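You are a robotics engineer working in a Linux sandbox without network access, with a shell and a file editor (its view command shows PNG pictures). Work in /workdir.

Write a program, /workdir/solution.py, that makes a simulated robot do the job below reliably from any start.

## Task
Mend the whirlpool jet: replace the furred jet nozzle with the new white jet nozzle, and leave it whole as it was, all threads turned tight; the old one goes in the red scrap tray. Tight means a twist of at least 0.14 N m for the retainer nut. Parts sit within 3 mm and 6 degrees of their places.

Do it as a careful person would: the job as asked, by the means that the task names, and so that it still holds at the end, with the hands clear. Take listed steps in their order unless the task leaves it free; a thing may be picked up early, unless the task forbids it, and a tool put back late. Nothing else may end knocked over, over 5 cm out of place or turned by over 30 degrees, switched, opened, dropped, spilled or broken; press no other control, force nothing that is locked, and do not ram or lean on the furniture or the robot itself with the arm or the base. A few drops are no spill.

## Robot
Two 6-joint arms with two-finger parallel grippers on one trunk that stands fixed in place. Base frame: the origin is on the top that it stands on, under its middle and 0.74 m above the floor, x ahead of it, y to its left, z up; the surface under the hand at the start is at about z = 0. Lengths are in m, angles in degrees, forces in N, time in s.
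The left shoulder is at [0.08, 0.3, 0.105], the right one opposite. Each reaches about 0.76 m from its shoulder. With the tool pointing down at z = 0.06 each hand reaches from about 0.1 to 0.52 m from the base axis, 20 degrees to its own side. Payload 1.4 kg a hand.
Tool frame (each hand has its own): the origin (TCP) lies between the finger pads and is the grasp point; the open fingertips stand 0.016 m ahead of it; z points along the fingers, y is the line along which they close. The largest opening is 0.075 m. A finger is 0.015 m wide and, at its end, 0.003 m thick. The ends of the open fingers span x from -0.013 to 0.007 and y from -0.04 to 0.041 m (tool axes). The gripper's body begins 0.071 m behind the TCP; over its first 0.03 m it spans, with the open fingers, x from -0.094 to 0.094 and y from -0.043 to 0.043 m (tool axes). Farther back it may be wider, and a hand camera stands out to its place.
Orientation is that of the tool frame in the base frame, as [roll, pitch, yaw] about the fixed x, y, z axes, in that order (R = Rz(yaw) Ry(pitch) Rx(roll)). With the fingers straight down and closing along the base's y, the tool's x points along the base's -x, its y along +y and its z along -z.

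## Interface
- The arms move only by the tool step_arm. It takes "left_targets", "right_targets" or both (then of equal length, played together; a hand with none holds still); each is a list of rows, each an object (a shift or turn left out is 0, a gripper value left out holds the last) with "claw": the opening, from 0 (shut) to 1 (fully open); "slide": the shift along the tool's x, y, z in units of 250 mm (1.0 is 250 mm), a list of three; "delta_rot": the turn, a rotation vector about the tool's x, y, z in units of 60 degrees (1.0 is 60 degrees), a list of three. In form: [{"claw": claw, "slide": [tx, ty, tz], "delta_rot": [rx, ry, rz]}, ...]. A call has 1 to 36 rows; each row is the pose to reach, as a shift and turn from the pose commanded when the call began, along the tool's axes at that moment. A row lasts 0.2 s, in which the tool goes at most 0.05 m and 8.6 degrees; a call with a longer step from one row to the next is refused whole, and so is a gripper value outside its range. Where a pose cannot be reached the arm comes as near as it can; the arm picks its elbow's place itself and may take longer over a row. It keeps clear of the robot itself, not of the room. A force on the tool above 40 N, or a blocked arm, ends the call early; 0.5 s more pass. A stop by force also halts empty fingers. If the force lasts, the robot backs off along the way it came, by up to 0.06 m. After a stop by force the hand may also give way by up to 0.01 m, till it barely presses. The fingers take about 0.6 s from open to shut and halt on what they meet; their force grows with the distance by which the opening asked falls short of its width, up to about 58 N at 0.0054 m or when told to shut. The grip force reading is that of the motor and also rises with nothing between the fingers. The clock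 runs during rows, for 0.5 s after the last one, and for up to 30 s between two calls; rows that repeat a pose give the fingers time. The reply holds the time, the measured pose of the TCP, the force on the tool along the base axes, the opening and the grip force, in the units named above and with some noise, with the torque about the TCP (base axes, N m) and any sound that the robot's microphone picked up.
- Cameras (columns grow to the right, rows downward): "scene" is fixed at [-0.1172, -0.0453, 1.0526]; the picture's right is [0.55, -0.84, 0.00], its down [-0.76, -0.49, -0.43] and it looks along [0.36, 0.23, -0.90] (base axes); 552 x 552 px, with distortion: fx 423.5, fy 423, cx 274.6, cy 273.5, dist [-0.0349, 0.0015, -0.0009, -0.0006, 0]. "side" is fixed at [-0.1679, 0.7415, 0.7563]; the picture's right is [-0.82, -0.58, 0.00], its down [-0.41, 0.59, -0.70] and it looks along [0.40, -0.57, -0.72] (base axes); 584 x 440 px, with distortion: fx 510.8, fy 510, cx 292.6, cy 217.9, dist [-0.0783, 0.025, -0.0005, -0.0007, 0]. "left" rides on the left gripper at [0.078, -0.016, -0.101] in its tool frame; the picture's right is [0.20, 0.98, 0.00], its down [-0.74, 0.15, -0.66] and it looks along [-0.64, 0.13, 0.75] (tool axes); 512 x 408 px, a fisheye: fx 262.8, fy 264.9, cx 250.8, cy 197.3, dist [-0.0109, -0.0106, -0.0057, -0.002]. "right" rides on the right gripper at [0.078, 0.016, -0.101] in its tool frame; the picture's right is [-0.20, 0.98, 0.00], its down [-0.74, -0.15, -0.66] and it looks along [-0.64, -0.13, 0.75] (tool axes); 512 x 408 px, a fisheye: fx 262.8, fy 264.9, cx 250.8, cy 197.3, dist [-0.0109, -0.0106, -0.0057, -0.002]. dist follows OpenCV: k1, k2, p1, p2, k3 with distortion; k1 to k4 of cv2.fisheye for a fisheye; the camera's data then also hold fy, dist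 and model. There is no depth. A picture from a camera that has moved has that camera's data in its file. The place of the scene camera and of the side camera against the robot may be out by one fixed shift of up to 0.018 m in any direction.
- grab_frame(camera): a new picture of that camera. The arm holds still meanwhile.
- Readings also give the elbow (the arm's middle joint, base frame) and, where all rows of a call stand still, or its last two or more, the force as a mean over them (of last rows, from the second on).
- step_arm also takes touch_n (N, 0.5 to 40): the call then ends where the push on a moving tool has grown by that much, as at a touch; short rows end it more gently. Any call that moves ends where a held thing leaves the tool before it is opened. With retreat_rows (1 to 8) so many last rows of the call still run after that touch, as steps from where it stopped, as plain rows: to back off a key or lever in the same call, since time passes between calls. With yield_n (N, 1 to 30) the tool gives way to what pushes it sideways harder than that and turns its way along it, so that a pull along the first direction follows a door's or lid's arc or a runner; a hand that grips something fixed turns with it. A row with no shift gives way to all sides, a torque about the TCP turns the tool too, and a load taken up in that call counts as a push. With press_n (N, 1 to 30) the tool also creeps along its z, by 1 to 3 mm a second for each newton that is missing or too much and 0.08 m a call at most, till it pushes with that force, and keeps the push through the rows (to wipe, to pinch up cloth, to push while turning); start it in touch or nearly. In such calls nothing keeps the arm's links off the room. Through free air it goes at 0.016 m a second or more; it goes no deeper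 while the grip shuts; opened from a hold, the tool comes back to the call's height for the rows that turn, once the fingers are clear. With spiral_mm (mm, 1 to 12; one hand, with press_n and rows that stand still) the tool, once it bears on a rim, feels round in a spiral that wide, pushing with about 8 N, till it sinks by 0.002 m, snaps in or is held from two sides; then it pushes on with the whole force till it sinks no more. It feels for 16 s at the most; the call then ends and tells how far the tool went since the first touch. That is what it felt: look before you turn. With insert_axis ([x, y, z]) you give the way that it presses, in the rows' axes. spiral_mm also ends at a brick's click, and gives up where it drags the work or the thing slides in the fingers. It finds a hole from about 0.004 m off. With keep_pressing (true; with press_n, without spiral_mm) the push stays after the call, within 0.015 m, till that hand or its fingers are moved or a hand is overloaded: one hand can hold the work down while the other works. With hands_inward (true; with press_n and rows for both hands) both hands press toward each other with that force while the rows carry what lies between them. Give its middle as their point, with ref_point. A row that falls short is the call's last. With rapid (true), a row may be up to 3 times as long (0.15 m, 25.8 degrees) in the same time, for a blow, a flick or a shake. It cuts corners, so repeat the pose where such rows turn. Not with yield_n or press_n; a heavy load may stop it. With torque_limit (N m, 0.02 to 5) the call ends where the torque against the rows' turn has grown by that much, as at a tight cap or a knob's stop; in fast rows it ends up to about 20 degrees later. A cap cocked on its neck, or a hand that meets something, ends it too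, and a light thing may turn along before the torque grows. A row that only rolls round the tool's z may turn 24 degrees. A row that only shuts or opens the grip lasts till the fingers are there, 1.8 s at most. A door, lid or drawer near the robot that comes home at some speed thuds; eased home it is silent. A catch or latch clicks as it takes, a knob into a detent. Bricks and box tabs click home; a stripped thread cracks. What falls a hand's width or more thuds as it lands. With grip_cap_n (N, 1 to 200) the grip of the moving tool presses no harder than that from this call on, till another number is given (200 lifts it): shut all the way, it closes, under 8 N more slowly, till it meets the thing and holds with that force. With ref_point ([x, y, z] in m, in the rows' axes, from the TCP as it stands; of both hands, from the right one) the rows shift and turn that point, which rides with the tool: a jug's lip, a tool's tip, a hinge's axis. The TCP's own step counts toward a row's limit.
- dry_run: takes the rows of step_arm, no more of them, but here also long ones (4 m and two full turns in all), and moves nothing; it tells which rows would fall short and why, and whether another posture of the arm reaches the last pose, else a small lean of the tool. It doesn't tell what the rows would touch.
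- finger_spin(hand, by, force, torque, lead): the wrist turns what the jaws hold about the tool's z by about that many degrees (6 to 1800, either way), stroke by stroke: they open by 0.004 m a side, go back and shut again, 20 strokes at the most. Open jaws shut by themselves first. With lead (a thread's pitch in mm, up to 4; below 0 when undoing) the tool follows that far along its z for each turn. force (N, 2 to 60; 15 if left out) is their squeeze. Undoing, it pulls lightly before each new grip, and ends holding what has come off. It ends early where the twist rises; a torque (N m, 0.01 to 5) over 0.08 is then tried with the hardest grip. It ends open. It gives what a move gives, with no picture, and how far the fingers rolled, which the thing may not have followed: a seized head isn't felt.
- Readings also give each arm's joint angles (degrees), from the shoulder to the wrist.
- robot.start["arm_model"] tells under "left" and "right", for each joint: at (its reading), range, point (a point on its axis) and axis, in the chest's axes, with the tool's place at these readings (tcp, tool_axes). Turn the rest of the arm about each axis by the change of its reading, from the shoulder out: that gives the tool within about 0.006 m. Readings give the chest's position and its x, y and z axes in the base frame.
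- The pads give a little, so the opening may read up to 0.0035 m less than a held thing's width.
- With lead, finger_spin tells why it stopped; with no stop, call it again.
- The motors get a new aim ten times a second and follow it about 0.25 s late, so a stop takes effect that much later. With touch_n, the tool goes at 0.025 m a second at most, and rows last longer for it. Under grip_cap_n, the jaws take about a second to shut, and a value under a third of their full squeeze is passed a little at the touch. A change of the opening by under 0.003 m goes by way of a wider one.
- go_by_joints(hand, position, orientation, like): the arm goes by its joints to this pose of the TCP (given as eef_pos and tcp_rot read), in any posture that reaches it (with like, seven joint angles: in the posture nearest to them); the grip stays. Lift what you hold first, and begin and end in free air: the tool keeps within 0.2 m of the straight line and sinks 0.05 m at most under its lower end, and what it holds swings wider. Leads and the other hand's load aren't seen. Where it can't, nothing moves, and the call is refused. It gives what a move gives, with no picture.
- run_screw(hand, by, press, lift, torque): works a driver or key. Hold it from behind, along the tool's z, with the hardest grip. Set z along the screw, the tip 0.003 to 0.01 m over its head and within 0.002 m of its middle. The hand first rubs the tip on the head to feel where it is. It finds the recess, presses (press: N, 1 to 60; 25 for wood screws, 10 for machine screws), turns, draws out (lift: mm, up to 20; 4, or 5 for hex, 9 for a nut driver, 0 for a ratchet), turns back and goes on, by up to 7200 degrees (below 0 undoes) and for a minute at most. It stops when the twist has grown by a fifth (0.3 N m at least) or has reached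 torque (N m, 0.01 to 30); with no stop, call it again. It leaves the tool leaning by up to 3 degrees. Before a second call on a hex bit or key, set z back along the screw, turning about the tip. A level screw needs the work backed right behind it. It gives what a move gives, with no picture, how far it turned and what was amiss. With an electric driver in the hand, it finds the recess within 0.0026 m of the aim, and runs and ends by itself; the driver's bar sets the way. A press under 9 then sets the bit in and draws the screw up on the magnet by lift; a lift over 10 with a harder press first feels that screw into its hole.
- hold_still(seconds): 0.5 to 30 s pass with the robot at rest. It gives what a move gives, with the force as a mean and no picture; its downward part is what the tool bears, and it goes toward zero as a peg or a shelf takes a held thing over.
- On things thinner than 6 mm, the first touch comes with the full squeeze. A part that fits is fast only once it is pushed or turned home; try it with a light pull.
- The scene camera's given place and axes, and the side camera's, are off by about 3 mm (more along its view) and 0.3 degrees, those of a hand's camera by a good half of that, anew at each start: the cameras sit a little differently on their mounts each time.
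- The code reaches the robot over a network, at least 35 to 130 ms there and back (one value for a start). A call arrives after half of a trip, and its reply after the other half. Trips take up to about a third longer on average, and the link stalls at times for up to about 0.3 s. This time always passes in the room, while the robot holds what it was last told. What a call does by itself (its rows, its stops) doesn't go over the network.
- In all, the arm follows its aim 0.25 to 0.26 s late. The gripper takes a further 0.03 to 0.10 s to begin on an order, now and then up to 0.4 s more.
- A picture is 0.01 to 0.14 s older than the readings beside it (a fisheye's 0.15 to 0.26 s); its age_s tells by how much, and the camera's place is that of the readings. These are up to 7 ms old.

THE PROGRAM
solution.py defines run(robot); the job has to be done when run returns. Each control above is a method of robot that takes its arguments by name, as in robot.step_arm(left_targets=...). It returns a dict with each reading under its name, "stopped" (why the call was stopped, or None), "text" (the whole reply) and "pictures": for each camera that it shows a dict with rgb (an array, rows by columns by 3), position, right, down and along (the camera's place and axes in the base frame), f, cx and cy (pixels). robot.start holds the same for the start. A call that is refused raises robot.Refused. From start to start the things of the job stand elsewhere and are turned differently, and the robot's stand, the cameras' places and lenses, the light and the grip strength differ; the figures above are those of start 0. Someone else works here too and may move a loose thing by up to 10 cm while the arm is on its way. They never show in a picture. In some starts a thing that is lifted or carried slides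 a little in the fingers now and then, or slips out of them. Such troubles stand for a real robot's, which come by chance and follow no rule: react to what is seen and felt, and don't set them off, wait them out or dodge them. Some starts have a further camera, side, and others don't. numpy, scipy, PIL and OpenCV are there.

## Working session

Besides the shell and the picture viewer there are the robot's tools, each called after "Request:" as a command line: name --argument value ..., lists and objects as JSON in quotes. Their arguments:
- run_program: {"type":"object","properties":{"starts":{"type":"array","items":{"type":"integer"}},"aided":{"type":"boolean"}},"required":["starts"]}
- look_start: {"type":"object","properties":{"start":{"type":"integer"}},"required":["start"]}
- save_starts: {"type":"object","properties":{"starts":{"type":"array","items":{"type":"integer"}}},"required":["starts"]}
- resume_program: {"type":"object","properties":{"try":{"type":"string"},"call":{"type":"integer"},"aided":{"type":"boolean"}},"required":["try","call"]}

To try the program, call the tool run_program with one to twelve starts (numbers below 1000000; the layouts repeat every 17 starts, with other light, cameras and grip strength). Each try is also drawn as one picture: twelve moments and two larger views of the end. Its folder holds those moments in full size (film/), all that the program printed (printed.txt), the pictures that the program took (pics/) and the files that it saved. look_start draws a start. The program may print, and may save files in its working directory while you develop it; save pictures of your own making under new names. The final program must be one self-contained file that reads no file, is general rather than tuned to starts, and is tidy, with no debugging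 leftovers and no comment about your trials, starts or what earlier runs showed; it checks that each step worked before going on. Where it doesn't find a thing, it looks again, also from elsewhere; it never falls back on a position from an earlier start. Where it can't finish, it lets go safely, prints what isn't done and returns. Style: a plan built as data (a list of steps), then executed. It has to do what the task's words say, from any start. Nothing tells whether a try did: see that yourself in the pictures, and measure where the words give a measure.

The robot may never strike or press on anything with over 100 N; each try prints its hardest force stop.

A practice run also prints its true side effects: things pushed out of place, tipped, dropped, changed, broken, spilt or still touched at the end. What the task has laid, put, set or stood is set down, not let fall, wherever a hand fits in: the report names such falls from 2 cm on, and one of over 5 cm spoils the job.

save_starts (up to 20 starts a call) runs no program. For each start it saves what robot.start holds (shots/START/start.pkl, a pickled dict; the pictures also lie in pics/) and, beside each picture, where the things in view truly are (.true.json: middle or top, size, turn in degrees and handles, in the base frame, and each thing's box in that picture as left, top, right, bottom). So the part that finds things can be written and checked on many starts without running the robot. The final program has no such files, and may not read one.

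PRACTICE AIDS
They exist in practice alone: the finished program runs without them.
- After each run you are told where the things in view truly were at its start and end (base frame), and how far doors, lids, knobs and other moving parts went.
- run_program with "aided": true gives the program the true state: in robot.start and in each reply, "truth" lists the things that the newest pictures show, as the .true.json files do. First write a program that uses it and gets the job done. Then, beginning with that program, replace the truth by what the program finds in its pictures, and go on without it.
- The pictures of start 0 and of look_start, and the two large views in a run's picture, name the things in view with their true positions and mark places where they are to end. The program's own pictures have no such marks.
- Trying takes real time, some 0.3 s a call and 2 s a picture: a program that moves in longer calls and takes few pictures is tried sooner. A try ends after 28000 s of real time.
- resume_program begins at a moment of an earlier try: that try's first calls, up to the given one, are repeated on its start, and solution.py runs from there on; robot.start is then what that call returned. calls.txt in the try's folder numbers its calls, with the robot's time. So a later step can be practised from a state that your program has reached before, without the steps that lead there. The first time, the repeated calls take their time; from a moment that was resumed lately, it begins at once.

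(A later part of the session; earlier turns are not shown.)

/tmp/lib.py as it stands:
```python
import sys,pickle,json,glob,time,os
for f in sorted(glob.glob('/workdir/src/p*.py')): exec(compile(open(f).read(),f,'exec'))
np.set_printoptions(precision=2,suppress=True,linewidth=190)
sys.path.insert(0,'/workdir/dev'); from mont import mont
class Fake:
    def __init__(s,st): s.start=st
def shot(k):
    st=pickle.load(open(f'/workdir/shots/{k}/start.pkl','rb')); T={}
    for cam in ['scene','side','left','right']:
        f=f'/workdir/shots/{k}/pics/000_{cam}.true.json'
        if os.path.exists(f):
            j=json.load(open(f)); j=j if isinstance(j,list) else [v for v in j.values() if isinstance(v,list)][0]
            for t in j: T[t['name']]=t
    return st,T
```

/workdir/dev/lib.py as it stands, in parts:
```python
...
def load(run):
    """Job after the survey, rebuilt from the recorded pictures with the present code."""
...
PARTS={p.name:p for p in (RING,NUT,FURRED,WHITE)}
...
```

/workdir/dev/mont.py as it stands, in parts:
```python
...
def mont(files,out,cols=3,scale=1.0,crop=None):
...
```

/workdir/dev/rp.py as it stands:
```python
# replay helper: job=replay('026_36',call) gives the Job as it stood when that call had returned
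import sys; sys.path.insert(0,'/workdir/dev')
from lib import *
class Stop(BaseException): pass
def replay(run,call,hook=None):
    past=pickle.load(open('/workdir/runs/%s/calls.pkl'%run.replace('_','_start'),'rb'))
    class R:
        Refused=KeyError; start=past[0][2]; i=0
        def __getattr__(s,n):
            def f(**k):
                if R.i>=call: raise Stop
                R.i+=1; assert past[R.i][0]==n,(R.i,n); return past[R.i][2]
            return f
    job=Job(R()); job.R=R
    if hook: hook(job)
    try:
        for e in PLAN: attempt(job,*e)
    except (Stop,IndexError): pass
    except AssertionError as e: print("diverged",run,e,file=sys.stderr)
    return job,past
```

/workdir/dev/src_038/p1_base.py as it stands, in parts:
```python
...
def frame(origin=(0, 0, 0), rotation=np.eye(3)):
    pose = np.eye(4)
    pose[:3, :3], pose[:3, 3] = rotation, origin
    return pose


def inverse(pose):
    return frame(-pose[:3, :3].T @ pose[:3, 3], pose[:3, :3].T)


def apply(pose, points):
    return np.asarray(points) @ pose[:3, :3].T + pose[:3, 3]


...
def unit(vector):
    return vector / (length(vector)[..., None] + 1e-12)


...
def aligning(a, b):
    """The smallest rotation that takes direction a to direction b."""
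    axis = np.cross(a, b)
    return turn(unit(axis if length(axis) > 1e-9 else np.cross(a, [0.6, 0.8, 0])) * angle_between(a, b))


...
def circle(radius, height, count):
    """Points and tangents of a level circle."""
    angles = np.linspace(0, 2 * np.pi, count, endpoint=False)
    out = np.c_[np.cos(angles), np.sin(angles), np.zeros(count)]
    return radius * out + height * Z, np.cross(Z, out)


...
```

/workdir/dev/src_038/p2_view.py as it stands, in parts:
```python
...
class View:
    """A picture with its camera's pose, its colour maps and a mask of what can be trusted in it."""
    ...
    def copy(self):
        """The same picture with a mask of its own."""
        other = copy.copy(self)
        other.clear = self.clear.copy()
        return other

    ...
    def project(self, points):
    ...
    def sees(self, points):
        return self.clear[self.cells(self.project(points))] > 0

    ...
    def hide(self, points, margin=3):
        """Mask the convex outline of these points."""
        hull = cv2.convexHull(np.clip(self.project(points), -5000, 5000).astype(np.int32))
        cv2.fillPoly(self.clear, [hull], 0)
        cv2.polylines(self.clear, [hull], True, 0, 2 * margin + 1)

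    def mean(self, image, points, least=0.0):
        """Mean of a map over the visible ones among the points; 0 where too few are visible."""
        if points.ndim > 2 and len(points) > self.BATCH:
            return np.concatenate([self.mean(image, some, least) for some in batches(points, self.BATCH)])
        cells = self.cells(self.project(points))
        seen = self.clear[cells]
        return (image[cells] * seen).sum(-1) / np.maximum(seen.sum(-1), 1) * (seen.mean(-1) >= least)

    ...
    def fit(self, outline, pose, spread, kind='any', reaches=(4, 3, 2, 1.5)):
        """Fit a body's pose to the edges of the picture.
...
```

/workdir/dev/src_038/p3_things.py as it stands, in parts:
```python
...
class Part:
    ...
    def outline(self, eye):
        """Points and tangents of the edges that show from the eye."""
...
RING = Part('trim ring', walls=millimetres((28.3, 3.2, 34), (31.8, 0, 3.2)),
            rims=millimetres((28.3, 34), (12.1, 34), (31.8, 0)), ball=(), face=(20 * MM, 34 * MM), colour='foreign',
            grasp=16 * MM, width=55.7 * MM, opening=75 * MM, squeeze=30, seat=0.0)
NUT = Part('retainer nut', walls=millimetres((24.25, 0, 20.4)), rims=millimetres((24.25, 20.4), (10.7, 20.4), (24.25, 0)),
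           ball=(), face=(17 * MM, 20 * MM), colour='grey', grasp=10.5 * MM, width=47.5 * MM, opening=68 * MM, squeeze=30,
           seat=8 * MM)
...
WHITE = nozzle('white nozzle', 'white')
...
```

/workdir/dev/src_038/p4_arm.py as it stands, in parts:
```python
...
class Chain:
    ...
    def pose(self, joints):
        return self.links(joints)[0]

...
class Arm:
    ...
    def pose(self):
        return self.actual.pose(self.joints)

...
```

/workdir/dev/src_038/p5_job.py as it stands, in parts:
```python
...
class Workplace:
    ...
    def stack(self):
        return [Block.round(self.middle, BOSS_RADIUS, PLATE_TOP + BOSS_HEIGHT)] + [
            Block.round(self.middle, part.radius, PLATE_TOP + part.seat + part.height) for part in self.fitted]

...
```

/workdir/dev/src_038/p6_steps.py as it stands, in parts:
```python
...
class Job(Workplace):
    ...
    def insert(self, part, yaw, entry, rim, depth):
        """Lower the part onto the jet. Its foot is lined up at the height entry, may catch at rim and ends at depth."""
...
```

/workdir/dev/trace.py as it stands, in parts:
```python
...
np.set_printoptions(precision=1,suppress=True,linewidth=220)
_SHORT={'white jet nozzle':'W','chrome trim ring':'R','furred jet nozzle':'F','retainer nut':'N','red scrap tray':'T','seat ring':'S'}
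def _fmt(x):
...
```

```bash
cd /workdir && cat > /tmp/t.py <<'E'
import sys; sys.path.insert(0,'/workdir/dev')
from rp import *
import io,contextlib
NAME={RING:'chrome trim ring',NUT:'retainer nut',WHITE:'white jet nozzle'}
def run(r):
    s=int(r.split('_')[1]); out=[]
    jt=np.array((230,287) if s%17 in (0,2,5,8,13) else (280,337) if s%17 in (6,11) else (230,187) if s%17 in (9,12) else (280,137))
    past=pickle.load(open('/workdir/runs/%s/calls.pkl'%r.replace('_','_start'),'rb'))
    def hook(job):
        f=job.see_jet
        def g(view):
            ok=f(view)
            if job.held in NAME and job.level_jet is not None and ok:
                t=[t for t in past[job.R.i][2]['truth'] if t['name']==NAME[job.held]]
                held=job.arm.pose@job.in_hand
                if t and held[2,3]<0.105 and sum(o[0]==job.held.name for o in out)<12:
                    masked=view.copy()
                    for b in job.stack(): masked.hide(b.hull)
                    e=[]
                    for sp in [None,(1,3),(0.5,3),(0.5,0.5),(0.2,0.5),(0.05,0.5)]:
                        if sp is None: J=job.jet
                        else: J,_=masked.fit(plate_outline,frame(job.jet[:3,3],job.level_jet[:3,:3]),np.array([6,6,6,sp[0],sp[0],sp[1]]),'plate',(7,5,3,2,1.5))
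                        rel=J[:3,:3]@apply(inverse(J),apply(held,job.held.height/2*Z))
                        rel=aligning(J[:3,2],Z)@rel
                        e.append(np.array(t[0]['centre'][:2])*1000-jt-rel[:2]*1000)
                    out.append((job.held.name,np.array(e)))
            return ok
        job.see_jet=g
    with contextlib.redirect_stdout(io.StringIO()): replay(r,10**6,hook)
    for n in NAME:
        e=[o[1] for o in out if o[0]==n.name]
        if e: print(r,n.name[:4],len(e),' '.join('%5.1f,%4.1f'%tuple(v) for v in np.mean(e,0)),flush=True)
for r in sys.argv[1:]: run(r)
E
(python3 /tmp/t.py 038_76 038_77 038_78 038_79 > /tmp/o1 2>&1 & python3 /tmp/t.py 038_68 038_81 038_82 > /tmp/o2 2>&1; wait); sort -k2,2 -k1,1 /tmp/o1 /tmp/o2
```

```text
038_68 reta 10  -0.5,-1.2   0.4,-1.1   0.5,-1.0   0.5,-1.0   0.6,-0.9   0.6,-0.9
038_76 reta 9  -0.2,-0.9   0.8,-0.9   0.9,-0.9   0.9,-0.9   0.9,-0.9   0.9,-0.9
038_77 reta 3   0.0,-0.2   0.3,-0.1   0.3,-0.1   0.3,-0.1   0.4,-0.1   0.4,-0.1
038_78 reta 6  -0.6,-1.1  -0.3,-1.0  -0.3,-0.9  -0.2,-0.9  -0.3,-0.9  -0.3,-0.8
038_79 reta 3  -0.1,-0.6   0.3,-0.7   0.6,-0.6   0.6,-0.6   0.7,-0.5   0.7,-0.5
038_81 reta 12   0.0,-1.7   0.7,-1.6   0.8,-1.5   0.8,-1.5   0.9,-1.5   0.9,-1.5
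038_82 reta 9  -0.3,-1.1  -0.1,-1.0   0.0,-0.9   0.0,-0.9   0.0,-0.9  -0.0,-0.8
038_68 trim 12  -0.3, 1.5  -0.2, 0.4  -0.1, 0.2  -0.1, 0.1  -0.0, 0.1   0.0, 0.1
038_76 trim 12   0.1, 1.4   0.3,-0.1   0.4,-0.3   0.4,-0.3   0.6,-0.4   0.6,-0.4
038_77 trim 3   0.0, 0.2  -0.0, 0.2  -0.1, 0.2  -0.1, 0.2  -0.3, 0.1  -0.3, 0.1
038_78 trim 9  -0.0, 0.3   0.1, 0.1   0.1, 0.1   0.1, 0.1   0.1, 0.1   0.1, 0.1
038_79 trim 3   0.4,-0.5   0.4,-0.5   0.4,-0.5   0.4,-0.5   0.3,-0.4   0.3,-0.4
038_81 trim 12  -0.1, 0.7  -0.1, 0.3  -0.1, 0.2  -0.1, 0.2  -0.0, 0.2  -0.0, 0.1
038_82 trim 3  -0.2, 0.1  -0.1,-0.1  -0.0,-0.1  -0.0,-0.1  -0.1,-0.1  -0.1,-0.1
038_68 whit 7  -1.6, 0.3  -1.6, 0.3  -1.5, 0.2  -1.6, 0.2  -1.5, 0.1  -1.5, 0.1
038_76 whit 10   0.0,-0.0   0.0,-0.1   0.1,-0.2   0.1,-0.2   0.1,-0.2   0.2,-0.3
038_77 whit 7  -0.7, 0.9  -0.7, 0.7  -0.7, 0.6  -0.7, 0.6  -0.8, 0.4  -0.9, 0.3
038_78 whit 7  -0.4, 0.8  -0.3, 0.6  -0.3, 0.5  -0.3, 0.5  -0.3, 0.3  -0.3, 0.3
038_79 whit 4  -0.7,-0.6  -0.7,-0.5  -0.7,-0.4  -0.7,-0.4  -0.7,-0.4  -0.8,-0.3
038_81 whit 4  -0.9, 0.0  -0.9, 0.1  -1.0, 0.1  -1.0, 0.1  -1.1, 0.2  -1.1, 0.2
038_82 whit 10  -1.1, 1.3  -1.0, 1.0  -0.9, 0.8  -0.9, 0.8  -0.9, 0.7  -0.9, 0.7
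```

```bash
cd /workdir && cat > /tmp/t2.py <<'E'
import sys; sys.path.insert(0,'/workdir/dev')
from rp import *
import io,contextlib
NAME={RING:'chrome trim ring',NUT:'retainer nut',WHITE:'white jet nozzle'}
def run(r):
    s=int(r.split('_')[1]); out=[]
    jt=np.array((230,287) if s%17 in (0,2,5,8,13) else (280,337) if s%17 in (6,11) else (230,187) if s%17 in (9,12) else (280,137))
    past=pickle.load(open('/workdir/runs/%s/calls.pkl'%r.replace('_','_start'),'rb'))
    def hook(job):
        f=job.see_jet; raw=[None]
        h=job.see_held
        def sh(view): raw[0]=view.copy(); h(view)
        job.see_held=sh
        def g(view):
            ok=f(view)
            if job.held in NAME and job.level_jet is not None and ok:
                t=[t for t in past[job.R.i][2]['truth'] if t['name']==NAME[job.held]]
                held=job.arm.pose@job.in_hand
                if t and held[2,3]<0.105 and sum(o[0]==job.held.name for o in out)<8:
                    masked=view.copy()
                    for b in job.stack(): masked.hide(b.hull)
                    out.append((job.held.name,dict(lens=view.lens,pose=view.pose,raw=raw[0].clear,masked=masked.clear,jet=job.jet,level=job.level_jet,tool=job.arm.pose,in_hand=job.in_hand,truth=np.array(t[0]['centre'])*1000-[*jt,56])))
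            return ok
        job.see_jet=g
    with contextlib.redirect_stdout(io.StringIO()): replay(r,10**6,hook)
    for n,d in out: d['lens']={k:v for k,v in d['lens'].items()}
    pickle.dump(out,open('/workdir/data4/%s.pkl'%r,'wb')); print(r,len(out),flush=True)
for r in sys.argv[1:]: run(r)
E
mkdir -p data4; cp /tmp/t2.py dev/mkdata4.py; cat dev/lib.py | head -30; df -h /workdir | tail -1
(python3 dev/mkdata4.py 038_76 038_77 038_78 038_79 > /tmp/o1 2>&1 & python3 dev/mkdata4.py 038_68 038_81 038_82 > /tmp/o2 2>&1; wait); cat /tmp/o1 /tmp/o2
```

```text
import sys,pickle,json,glob,time,os
for f in sorted(glob.glob('/workdir/src/p*.py')): exec(compile(open(f).read(),f,'exec'))
np.set_printoptions(precision=2,suppress=True,linewidth=190)
sys.path.insert(0,'/workdir/dev'); from mont import mont
class Fake:
    def __init__(s,st): s.start=st
def shot(k):
    st=pickle.load(open(f'/workdir/shots/{k}/start.pkl','rb')); T={}
    for cam in ['scene','side','left','right']:
        f=f'/workdir/shots/{k}/pics/000_{cam}.true.json'
        if os.path.exists(f):
            j=json.load(open(f)); j=j if isinstance(j,list) else [v for v in j.values() if isinstance(v,list)][0]
            for t in j: T[t['name']]=t
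    return st,T
def load(run):
    """Job after the survey, rebuilt from the recorded pictures with the present code."""
    d=pickle.load(open('/workdir/data/%s.pkl'%run.replace('_','_start'),'rb'))
    job=Job(Fake(d['start'])); rs=[r for r in d['recs'] if r['title'].startswith('survey') and r['camera']!='side'][:7]
    q=list(rs); a=job.arm
    class Rb:
        def grab_frame(s,camera): r=q.pop(0); assert r['camera']==camera; return {'pictures':{camera:r['picture']}}
    def travel(*x): a.joints=q[0]['joints']; a.width=q[0]['width']
    job.overview=[job.look_from_above(d['start']['pictures'])]; job.robot=a.robot=Rb(); job.travel=travel; job.jet=rs[0]['jet']; job.survey(); del job.travel
    a.keeps_off_itself=lambda *p: True
    return job,d
class OnePic:
    def __init__(s,r,start): s.r=r; s.start=start
    def grab_frame(s,camera): return {'pictures':{camera:s.r['picture']}}
PARTS={p.name:p for p in (RING,NUT,FURRED,WHITE)}
TRUE={'trim ring':'chrome trim ring','retainer nut':'retainer nut','furred nozzle':'furred jet nozzle','white nozzle':'white jet nozzle'}
/dev/vda        252G   10G   72G  13% /
038_76 24
038_77 13
038_78 21
038_79 10
038_68 23
038_81 20
038_82 19
```

```bash
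cd /workdir && (python3 dev/mkdata4.py 037_62 037_64 037_69 037_72 > /tmp/o1 2>&1 & python3 dev/mkdata4.py 037_73 037_74 037_75 > /tmp/o2 2>&1; wait); cat /tmp/o1 /tmp/o2
cat > /tmp/t3.py <<'E'
import sys; sys.path.insert(0,'/workdir/dev')
from lib import *
from collections import defaultdict
res=defaultdict(list)
for f in sorted(glob.glob('/workdir/data4/*.pkl')):
    per=defaultdict(list)
    for n,d in pickle.load(open(f,'rb'))[::2]:
        part=PARTS[n]; v=View(d['lens'],d['pose']); m=v.copy(); v.clear=d['raw']; m.clear=d['masked']
        fresh,share=v.fit(part.outline,d['tool']@d['in_hand'],np.array([3,0.6,4,0.6,1.5,0.01]))
        e=[]
        for held in (d['tool']@d['in_hand'],fresh):
          for sp in [3,1,0.5]:
            J,_=m.fit(plate_outline,frame(d['jet'][:3,3],d['level'][:3,:3]),np.array([6,6,6,sp,sp,3]),'plate',(7,5,3,2,1.5))
            rel=aligning(J[:3,2],Z)@(apply(held,part.height/2*Z)-J[:3,3])
            err=d['truth']-rel*1000; x=unit(d['tool'][:3,0]*[1,1,0])
            e.append([err@x,err@np.cross(Z,x),err[2]])
        per[n].append(e)
    for n,e in per.items(): res[n].append((f[-10:-4],np.mean(e,0)))
for n,l in res.items():
    print(n)
    for r,e in l: print('  ',r,' | '.join('%4.1f %4.1f %4.1f'%tuple(v) for v in e))
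    a=np.array([e for _,e in l])
    print('   mean  ',' | '.join('%4.1f %4.1f %4.1f'%tuple(v) for v in a.mean(0)))
    print('   sd    ',' | '.join('%4.1f %4.1f %4.1f'%tuple(v) for v in a.std(0)))
E
python3 /tmp/t3.py
```

```text
037_62 13
037_64 13
diverged 037_69 (244, 'dry_run')
037_69 0
diverged 037_72 (43, 'step_arm')
037_72 0
037_73 13
037_74 18
037_75 18
white nozzle
   037_62  1.4  0.2  2.4 |  1.4  0.2  2.4 |  1.5  0.2  2.3 |  1.4  0.2  2.4 |  1.4  0.2  2.4 |  1.5  0.2  2.4
   037_64 -0.4 -0.3 -0.3 | -0.4 -0.2 -0.3 | -0.3 -0.2 -0.3 | -0.3 -0.2 -0.1 | -0.3 -0.1 -0.1 | -0.3 -0.0 -0.1
   037_73 -0.1  0.3  0.7 | -0.1  0.3  0.7 | -0.0  0.3  0.7 |  0.1  0.4  1.1 |  0.1  0.3  1.1 |  0.2  0.3  1.1
   037_74  0.8  0.7  1.5 |  0.8  0.7  1.5 |  0.7  0.7  1.5 |  0.7  0.7  1.5 |  0.7  0.7  1.5 |  0.6  0.7  1.6
   037_75  0.1 -1.0 -0.2 | -0.1 -0.9 -0.1 | -0.2 -0.8 -0.1 |  0.7 -0.9  1.0 |  0.5 -0.7  1.1 |  0.4 -0.6  1.2
   038_68  1.8 -0.1  2.9 |  1.8 -0.1  2.9 |  1.7 -0.0  2.9 |  1.7 -0.2  2.7 |  1.7 -0.2  2.7 |  1.6 -0.2  2.7
   038_76 -0.1 -0.1 -0.9 | -0.1 -0.1 -0.9 | -0.2  0.0 -0.9 |  0.3 -0.1  0.3 |  0.3 -0.0  0.3 |  0.3  0.1  0.3
   038_77  1.0 -0.5  1.5 |  0.9 -0.4  1.5 |  0.8 -0.2  1.5 |  0.8 -0.4  1.3 |  0.7 -0.3  1.4 |  0.6 -0.2  1.4
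   038_78  0.8 -0.2  0.4 |  0.6 -0.2  0.5 |  0.5 -0.1  0.5 |  0.8 -0.2  0.5 |  0.6 -0.1  0.6 |  0.5 -0.1  0.6
   038_79  1.0  0.2  0.8 |  0.9  0.1  0.8 |  0.9  0.1  0.8 |  1.1  0.1  1.3 |  1.1  0.1  1.3 |  1.1  0.0  1.3
   038_81  1.0 -0.1  2.1 |  1.0 -0.1  2.1 |  1.1 -0.1  2.1 |  1.0 -0.1  2.3 |  1.0 -0.1  2.3 |  1.0 -0.1  2.3
   038_82  1.8 -0.2  1.8 |  1.5 -0.0  2.0 |  1.3  0.1  2.0 |  1.4 -0.1  1.4 |  1.1  0.0  1.5 |  0.9  0.1  1.6
   mean    0.7 -0.1  1.0 |  0.7 -0.1  1.1 |  0.6 -0.0  1.1 |  0.8 -0.1  1.3 |  0.7 -0.0  1.3 |  0.7  0.0  1.4
   sd      0.7  0.4  1.1 |  0.7  0.4  1.1 |  0.7  0.3  1.1 |  0.6  0.4  0.8 |  0.5  0.3  0.8 |  0.5  0.3  0.8
retainer nut
   037_62  0.4 -0.1 -0.1 |  0.5  0.1 -0.1 |  0.5  0.2 -0.2 |  0.3 -0.3 -0.3 |  0.4 -0.0 -0.4 |  0.5  0.1 -0.4
   037_64  0.6  0.6 -0.8 |  0.6  0.8 -0.8 |  0.5  0.9 -0.9 |  0.2  0.5 -1.4 |  0.2  0.7 -1.4 |  0.1  0.8 -1.5
   037_73  1.2 -0.3 -0.3 |  1.0  0.2 -0.6 |  0.9  0.4 -0.6 |  1.1 -0.4 -0.8 |  0.9  0.1 -1.0 |  0.8  0.3 -1.1
   037_74  0.9 -0.1  0.1 |  1.0  0.3 -0.0 |  0.9  0.8 -0.5 |  0.2 -0.2 -0.9 |  0.4  0.2 -1.0 |  0.3  0.7 -1.5
   037_75  0.9  0.3  0.1 |  0.8  0.4  0.1 |  0.6  0.5  0.1 |  0.6  0.3 -0.1 |  0.5  0.4 -0.1 |  0.4  0.5 -0.1
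   038_68  1.3 -0.1 -0.2 |  1.2  0.5 -0.3 |  1.0  0.7 -0.3 |  1.3 -0.0 -0.1 |  1.2  0.6 -0.2 |  1.1  0.7 -0.2
   038_76  0.8  0.0 -0.3 |  0.8  0.7 -0.4 |  0.8  0.8 -0.5 |  0.4  0.1 -0.9 |  0.3  0.8 -1.0 |  0.3  0.9 -1.1
   038_77  0.2 -0.3 -0.8 | -0.0 -0.2 -0.8 | -0.0 -0.1 -0.8 |  0.2 -0.3 -0.7 |  0.0 -0.2 -0.7 | -0.0 -0.2 -0.7
   038_78  1.4  0.2 -0.3 |  1.2  0.3 -0.3 |  1.1  0.3 -0.3 |  1.2  0.2 -0.4 |  1.0  0.3 -0.4 |  0.9  0.3 -0.4
   038_79  0.5 -0.2  0.2 |  0.7  0.1  0.1 |  0.6  0.4 -0.1 |  0.6 -0.2 -0.0 |  0.7  0.0 -0.1 |  0.7  0.3 -0.3
   038_81  1.6  0.2  1.0 |  1.6  0.7  0.9 |  1.5  0.8  0.8 |  0.9  0.1 -0.0 |  0.8  0.7 -0.2 |  0.7  0.8 -0.2
   038_82  1.1  0.6  0.1 |  1.0  0.7  0.1 |  0.9  0.7  0.1 |  1.3  0.6  0.4 |  1.2  0.7  0.4 |  1.1  0.7  0.4
   mean    0.9  0.1 -0.1 |  0.9  0.4 -0.2 |  0.8  0.5 -0.3 |  0.7  0.0 -0.4 |  0.6  0.3 -0.5 |  0.6  0.5 -0.6
   sd      0.4  0.3  0.5 |  0.4  0.3  0.4 |  0.4  0.3  0.4 |  0.4  0.3  0.5 |  0.4  0.3  0.5 |  0.4  0.3  0.6
trim ring
   037_62 -0.2 -0.3 -0.1 | -0.2 -0.3 -0.1 | -0.2 -0.3 -0.1 | -0.1 -0.3  0.1 | -0.0 -0.3  0.1 | -0.0 -0.3  0.1
   037_64  0.2 -0.5 -0.5 |  0.0  0.0 -0.6 | -0.1  0.2 -0.6 |  0.1 -0.5 -0.6 |  0.0 -0.0 -0.7 | -0.1  0.1 -0.7
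   037_73  0.0 -1.1  0.2 | -0.2 -0.3  0.0 | -0.3 -0.1 -0.1 |  0.1 -1.1  0.3 | -0.1 -0.3  0.1 | -0.2 -0.1  0.1
   037_74 -0.0  0.2 -0.0 | -0.0  0.3 -0.1 | -0.0  0.3 -0.1 |  0.1  0.2  0.1 |  0.1  0.3  0.1 |  0.1  0.3  0.0
   037_75  0.6 -0.6  0.0 |  0.4 -0.5  0.1 |  0.3 -0.5  0.1 |  0.7 -0.5  0.3 |  0.4 -0.4  0.4 |  0.4 -0.4  0.4
   038_68  0.1 -1.0  0.1 | -0.0 -0.3  0.1 | -0.1 -0.1  0.0 |  0.4 -0.9  0.2 |  0.2 -0.2  0.2 |  0.1  0.0  0.1
   038_76 -0.1 -0.6 -0.5 | -0.2  0.2 -0.6 | -0.4  0.4 -0.7 | -0.2 -0.7 -0.8 | -0.3  0.2 -1.0 | -0.5  0.4 -1.0
   038_77  0.3 -0.1 -0.6 |  0.3 -0.1 -0.6 |  0.4 -0.0 -0.6 |  0.2 -0.2 -0.7 |  0.1 -0.2 -0.7 |  0.2 -0.1 -0.6
   038_78  0.1 -0.3 -0.5 | -0.1 -0.2 -0.4 | -0.1 -0.2 -0.4 |  0.0 -0.3 -0.5 | -0.1 -0.2 -0.5 | -0.2 -0.2 -0.5
   038_79 -0.1  0.9  0.1 | -0.1  0.9  0.1 | -0.1  0.8  0.1 |  0.0  0.9  0.3 |  0.0  0.9  0.3 |  0.0  0.8  0.3
   038_81  0.1 -0.5  0.1 |  0.0 -0.2  0.1 | -0.0 -0.1  0.0 |  0.3 -0.5  0.3 |  0.3 -0.2  0.3 |  0.2 -0.1  0.3
   038_82  0.2  0.3  0.2 |  0.0  0.3  0.3 |  0.0  0.3  0.3 | -0.1  0.2 -0.3 | -0.2  0.2 -0.3 | -0.2  0.2 -0.3
   mean    0.1 -0.3 -0.1 |  0.0 -0.0 -0.2 | -0.1  0.1 -0.2 |  0.1 -0.3 -0.1 |  0.0 -0.0 -0.1 | -0.0  0.1 -0.2
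   sd      0.2  0.5  0.3 |  0.2  0.4  0.3 |  0.2  0.3  0.3 |  0.2  0.5  0.4 |  0.2  0.3  0.4 |  0.2  0.3  0.4
```

```bash
cd /workdir && cat > /tmp/t4.py <<'E'
import sys; sys.path.insert(0,'/workdir/dev')
from lib import *
ims=[]
for f,k in [('038_68',0),('038_81',0),('038_78',0),('037_74',0)]:
  D=pickle.load(open('/workdir/data4/%s.pkl'%f,'rb'))
  for name in ['retainer nut','white nozzle']:
    n,d=[x for x in D if x[0]==name][2]
    part=PARTS[n]; v=View(d['lens'],d['pose']); v.clear=d['raw']
    fresh,share=v.fit(part.outline,d['tool']@d['in_hand'],np.array([3,0.6,4,0.6,1.5,0.01]))
    p,_=part.outline(apply(inverse(fresh),v.eye)); p=apply(fresh,p); px=v.project(p[v.sees(p)])
    c=v.project(apply(fresh,part.height/2*Z)).astype(int); R=55; S=4
    im=d['lens']['rgb'][c[1]-R:c[1]+R,c[0]-R:c[0]+R,::-1]
    im=cv2.resize(im,None,fx=S,fy=S,interpolation=cv2.INTER_CUBIC)
    for q in px: cv2.circle(im,tuple(np.rint((q-c+R+0.5)*S-0.5).astype(int)),1,(0,0,255),-1)
    ims.append(im)
mont(ims,'/workdir/v/a.png',4,1.0)
E
python3 /tmp/t4.py
```

```text
(no output)
```

View /workdir/v/a.png

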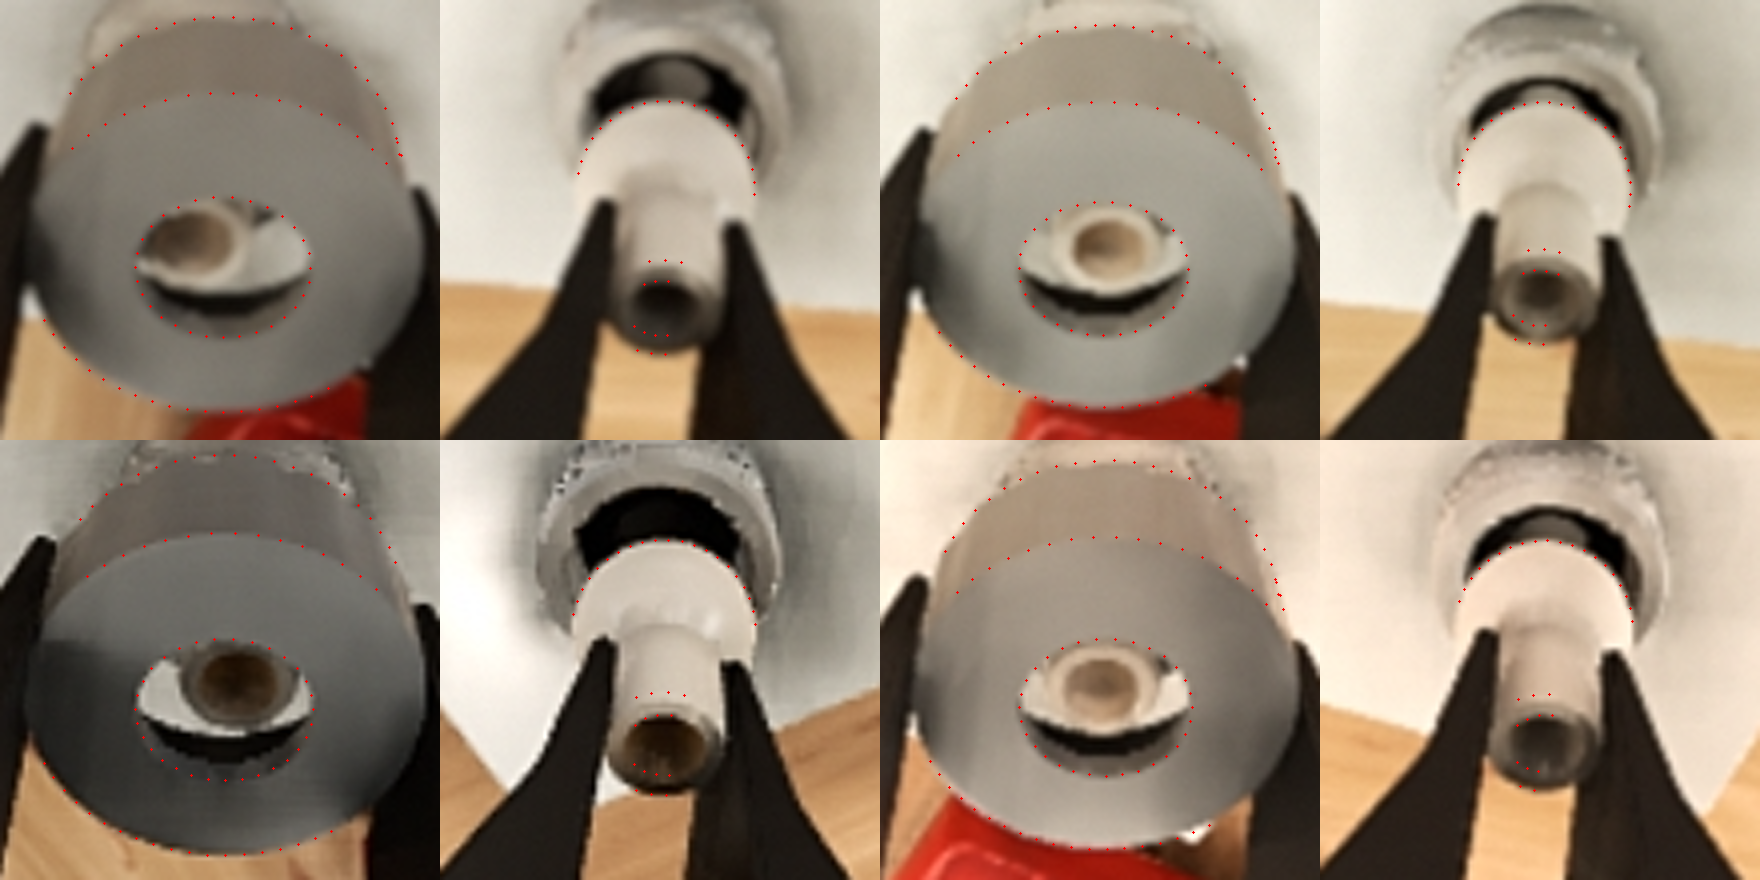

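```bash
cd /workdir && cat > dev/slips.py <<'E'
import pickle,glob,sys,numpy as np
from scipy.spatial.transform import Rotation as Ro
np.set_printoptions(precision=0,suppress=True)
S={'white jet nozzle':'W','chrome trim ring':'R','furred jet nozzle':'F','retainer nut':'N'}
n=0
for d in sorted(glob.glob('/workdir/runs/%s_start*'%sys.argv[1])):
    try: c=pickle.load(open(d+'/calls.pkl','rb'))
    except Exception: continue
    n+=1; prev=None; t0=None
    for i,(name,k,o) in enumerate(c):
        if name!='step_arm' or 'left_targets' not in k: continue
        shut=k['left_targets'][-1]['claw']==0
        if not shut: prev=None; t0=None; continue
        T=np.array(o['left_eef_pos']); R=Ro.from_euler('xyz',o['left_tcp_rot'],degrees=True).as_matrix()
        if t0 is None: t0,z0=o['t'],T[2]
        near={S[t['name']]:R.T@(np.array(t['centre'])-T)*1000 for t in o.get('truth',[]) if t['name'] in S}
        w=o['left_grip_width']*1000
        if 'left the tool' in o['text']: print(d[14:],i,'OUT',prev and prev[0],'dt %.1f dz %.0f'%(o['t']-t0,(T[2]-z0)*1000)); prev=None; continue
        key='R' if w>52 else 'N' if w>44 else min('WF',key=lambda p:np.linalg.norm(near.get(p,[1e3])))
        if key not in near or np.linalg.norm(near[key])>45: continue
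        if prev and prev[0]==key and np.linalg.norm(near[key]-prev[1])>5 and abs(o['t']-prev[2])<15 and abs(Ro.from_matrix(R@prev[3].T).as_rotvec(degrees=True)).max()<100:
            print(d[14:],i,'slide',key,near[key]-prev[1],'dt %.1f..%.1f dz %.0f..%.0f'%(prev[2]-t0,o['t']-t0,prev[4],(T[2]-z0)*1000))
        prev=(key,near[key],o['t'],R,(T[2]-z0)*1000)
print(n,'runs')
E
python3 dev/slips.py '0[23][0-9]' | cut -c1-110 | tail -70
```

```text
037_start74 357 slide N [ 6. -1.  3.] dt 5.4..9.7 dz 134..132
037_start74 476 slide R [ -1. -11.   1.] dt 5.4..8.6 dz 131..133
037_start75 64 slide R [6. 1. 1.] dt 7.6..11.1 dz 74..74
037_start75 387 slide N [ 3. -6.  1.] dt 50.2..54.1 dz 67..69
037_start75 400 slide N [ 3. -7.  1.] dt 5.6..9.6 dz -1..1
037_start75 411 slide N [ 3. -6.  1.] dt 6.3..10.3 dz -2..-1
037_start75 420 slide N [ 3. -6.  1.] dt 7.6..11.6 dz -2..-1
037_start75 429 slide N [ 3. -7.  1.] dt 6.7..10.7 dz -2..-1
038_start68 227 OUT N dt 3.7 dz -1
038_start68 247 OUT N dt 3.8 dz 1
038_start68 265 OUT N dt 3.8 dz -1
038_start68 450 slide N [ 1.  1. 14.] dt 2.2..5.1 dz 29..130
038_start68 517 OUT N dt 3.4 dz 31
038_start68 818 slide R [2. 0. 5.] dt 139.8..142.6 dz 131..130
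038_start68 861 slide R [ 1. -0. 16.] dt 0.0..2.2 dz 0..30
038_start76 68 slide R [ -3. -14.   1.] dt 7.3..10.3 dz 72..70
038_start76 100 slide N [-6. -5. -2.] dt 4.5..8.5 dz 6..4
038_start76 111 slide N [-6. -6. -2.] dt 4.3..8.3 dz 6..4
038_start76 122 slide N [-6. -6. -2.] dt 4.4..8.4 dz 6..4
038_start76 133 slide N [-6. -5. -2.] dt 4.3..8.4 dz 6..3
038_start76 144 slide N [-6. -6. -2.] dt 4.3..8.4 dz 6..4
038_start76 157 slide N [-6. -5. -3.] dt 4.3..8.3 dz 5..4
038_start76 202 slide F [10.  8. -2.] dt 5.2..8.3 dz 39..36
038_start76 256 slide W [ 4. 16. -1.] dt 4.8..8.2 dz 103..100
038_start76 347 OUT N dt 2.7 dz 28
038_start76 396 slide N [6. 7. 2.] dt 5.3..9.1 dz 130..150
038_start76 397 slide N [-9.  0. -1.] dt 9.1..12.5 dz 150..130
038_start76 467 slide N [-0. -1. -5.] dt 7.2..11.2 dz 0..-5
038_start76 533 slide R [ 5. 15. -1.] dt 5.4..8.3 dz 128..127
038_start77 208 slide F [ 2.  7. -1.] dt 5.5..8.3 dz 40..42
038_start77 358 slide N [-3.  5. -2.] dt 35.3..39.3 dz 67..65
038_start77 367 slide N [-3.  5. -2.] dt 5.9..9.9 dz 1..-1
038_start77 376 slide N [-3.  4. -3.] dt 7.1..11.1 dz 0..-2
038_start77 385 slide N [-3.  4. -2.] dt 6.3..10.3 dz 0..-2
038_start77 394 slide N [-4.  4. -2.] dt 7.1..11.0 dz 0..-2
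038_start78 70 slide R [8. 6. 1.] dt 7.1..9.7 dz 68..74
038_start78 104 slide N [-12.  -8.   3.] dt 4.3..8.3 dz -3..0
038_start78 115 slide N [-12.  -7.   3.] dt 4.2..8.2 dz -3..0
038_start78 126 slide N [-12.  -7.   3.] dt 4.3..8.2 dz -4..-0
038_start78 139 slide N [-12.  -7.   4.] dt 4.3..8.2 dz -3..1
038_start78 152 slide N [-11.  -7.   3.] dt 4.3..8.3 dz -3..0
038_start78 165 slide N [-12.  -7.   2.] dt 4.3..8.3 dz -2..2
038_start78 212 slide F [ -5. -13.   1.] dt 4.9..7.9 dz 43..41
038_start78 272 slide W [-8. -7. -2.] dt 4.6..7.2 dz 107..95
038_start78 375 slide N [  5. -19.   3.] dt 38.5..42.5 dz 66..70
038_start78 384 slide N [  4. -19.   3.] dt 7.5..11.5 dz -3..0
038_start78 397 slide N [  4. -20.   2.] dt 4.6..8.7 dz -4..-1
038_start78 410 slide N [  4. -19.   3.] dt 5.9..9.8 dz -3..-1
038_start78 419 slide N [  4. -20.   3.] dt 5.5..9.4 dz -3..0
038_start78 479 slide R [-8. -5. -1.] dt 5.0..7.6 dz 131..126
038_start79 201 slide F [ 3. -4. -1.] dt 4.7..8.8 dz 35..32
038_start81 104 slide N [-5. -3.  1.] dt 4.3..8.3 dz 2..3
038_start81 117 slide N [-5. -3.  1.] dt 4.3..8.3 dz 2..3
038_start81 130 slide N [-4. -4.  1.] dt 4.3..8.2 dz 2..3
038_start81 143 slide N [-4. -3.  1.] dt 4.3..8.2 dz 2..2
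038_start81 156 slide N [-4. -3.  1.] dt 4.3..8.3 dz 2..3
038_start81 169 slide N [-4. -3.  1.] dt 4.3..8.2 dz 2..3
038_start81 449 slide N [ 2. -4. -1.] dt 123.2..127.2 dz 67..65
038_start81 458 slide N [ 2. -5. -1.] dt 6.7..10.6 dz -2..-3
038_start82 68 slide R [ 5. -3.  2.] dt 7.1..10.4 dz 72..69
038_start82 115 slide N [-5. -2.  0.] dt 4.6..8.6 dz -2..-2
038_start82 206 slide F [-4. -4. -0.] dt 5.0..7.8 dz 39..35
038_start82 262 slide W [-4. -3. -4.] dt 4.6..7.7 dz 104..96
038_start82 391 slide N [-1. -7.  3.] dt 58.4..62.4 dz 68..70
038_start82 400 slide N [-0. -7.  2.] dt 5.9..9.9 dz -0..1
038_start82 409 slide N [-0. -7.  2.] dt 5.5..9.5 dz -1..1
038_start82 418 slide N [-0. -6.  2.] dt 5.1..9.1 dz -0..1
038_start82 427 slide N [-1. -6.  1.] dt 5.1..9.1 dz -0..1
038_start82 436 slide N [-0. -6.  2.] dt 5.2..9.2 dz -1..1
72 runs
```

```bash
cd /workdir && sed -i 's/np.linalg.norm(near\[key\]-prev\[1\])>5/(near[key]-prev[1])[2]>6.5/' dev/slips.py && python3 dev/slips.py '0[23][0-9]' | cut -c1-110 | tail -40; ls runs | sed 's/_start.*//' | uniq -c | tr '\n' ' '
```

```text
027_start37 461 slide R [-0. -1.  9.] dt 0.0..2.4 dz 0..30
036_start62 338 slide N [-0.  1. 15.] dt 2.4..5.2 dz 29..114
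038_start68 227 OUT N dt 3.7 dz -1
038_start68 247 OUT N dt 3.8 dz 1
038_start68 265 OUT N dt 3.8 dz -1
038_start68 450 slide N [ 1.  1. 14.] dt 2.2..5.1 dz 29..130
038_start68 517 OUT N dt 3.4 dz 31
038_start68 861 slide R [ 1. -0. 16.] dt 0.0..2.2 dz 0..30
038_start76 347 OUT N dt 2.7 dz 28
72 runs
      1 002       1 003       1 004       1 005       1 006       1 007       1 008       1 009       1 010       2 011       2 012      12 013       1 014       1 015       1 016       1 017       8 018      12 019       1 020       1 021       1 022       1 023       7 024       8 025       2 026       8 027       8 028       7 029       1 030       1 031       1 032       1 033       1 034       1 035       8 036       8 037       8 038 
```

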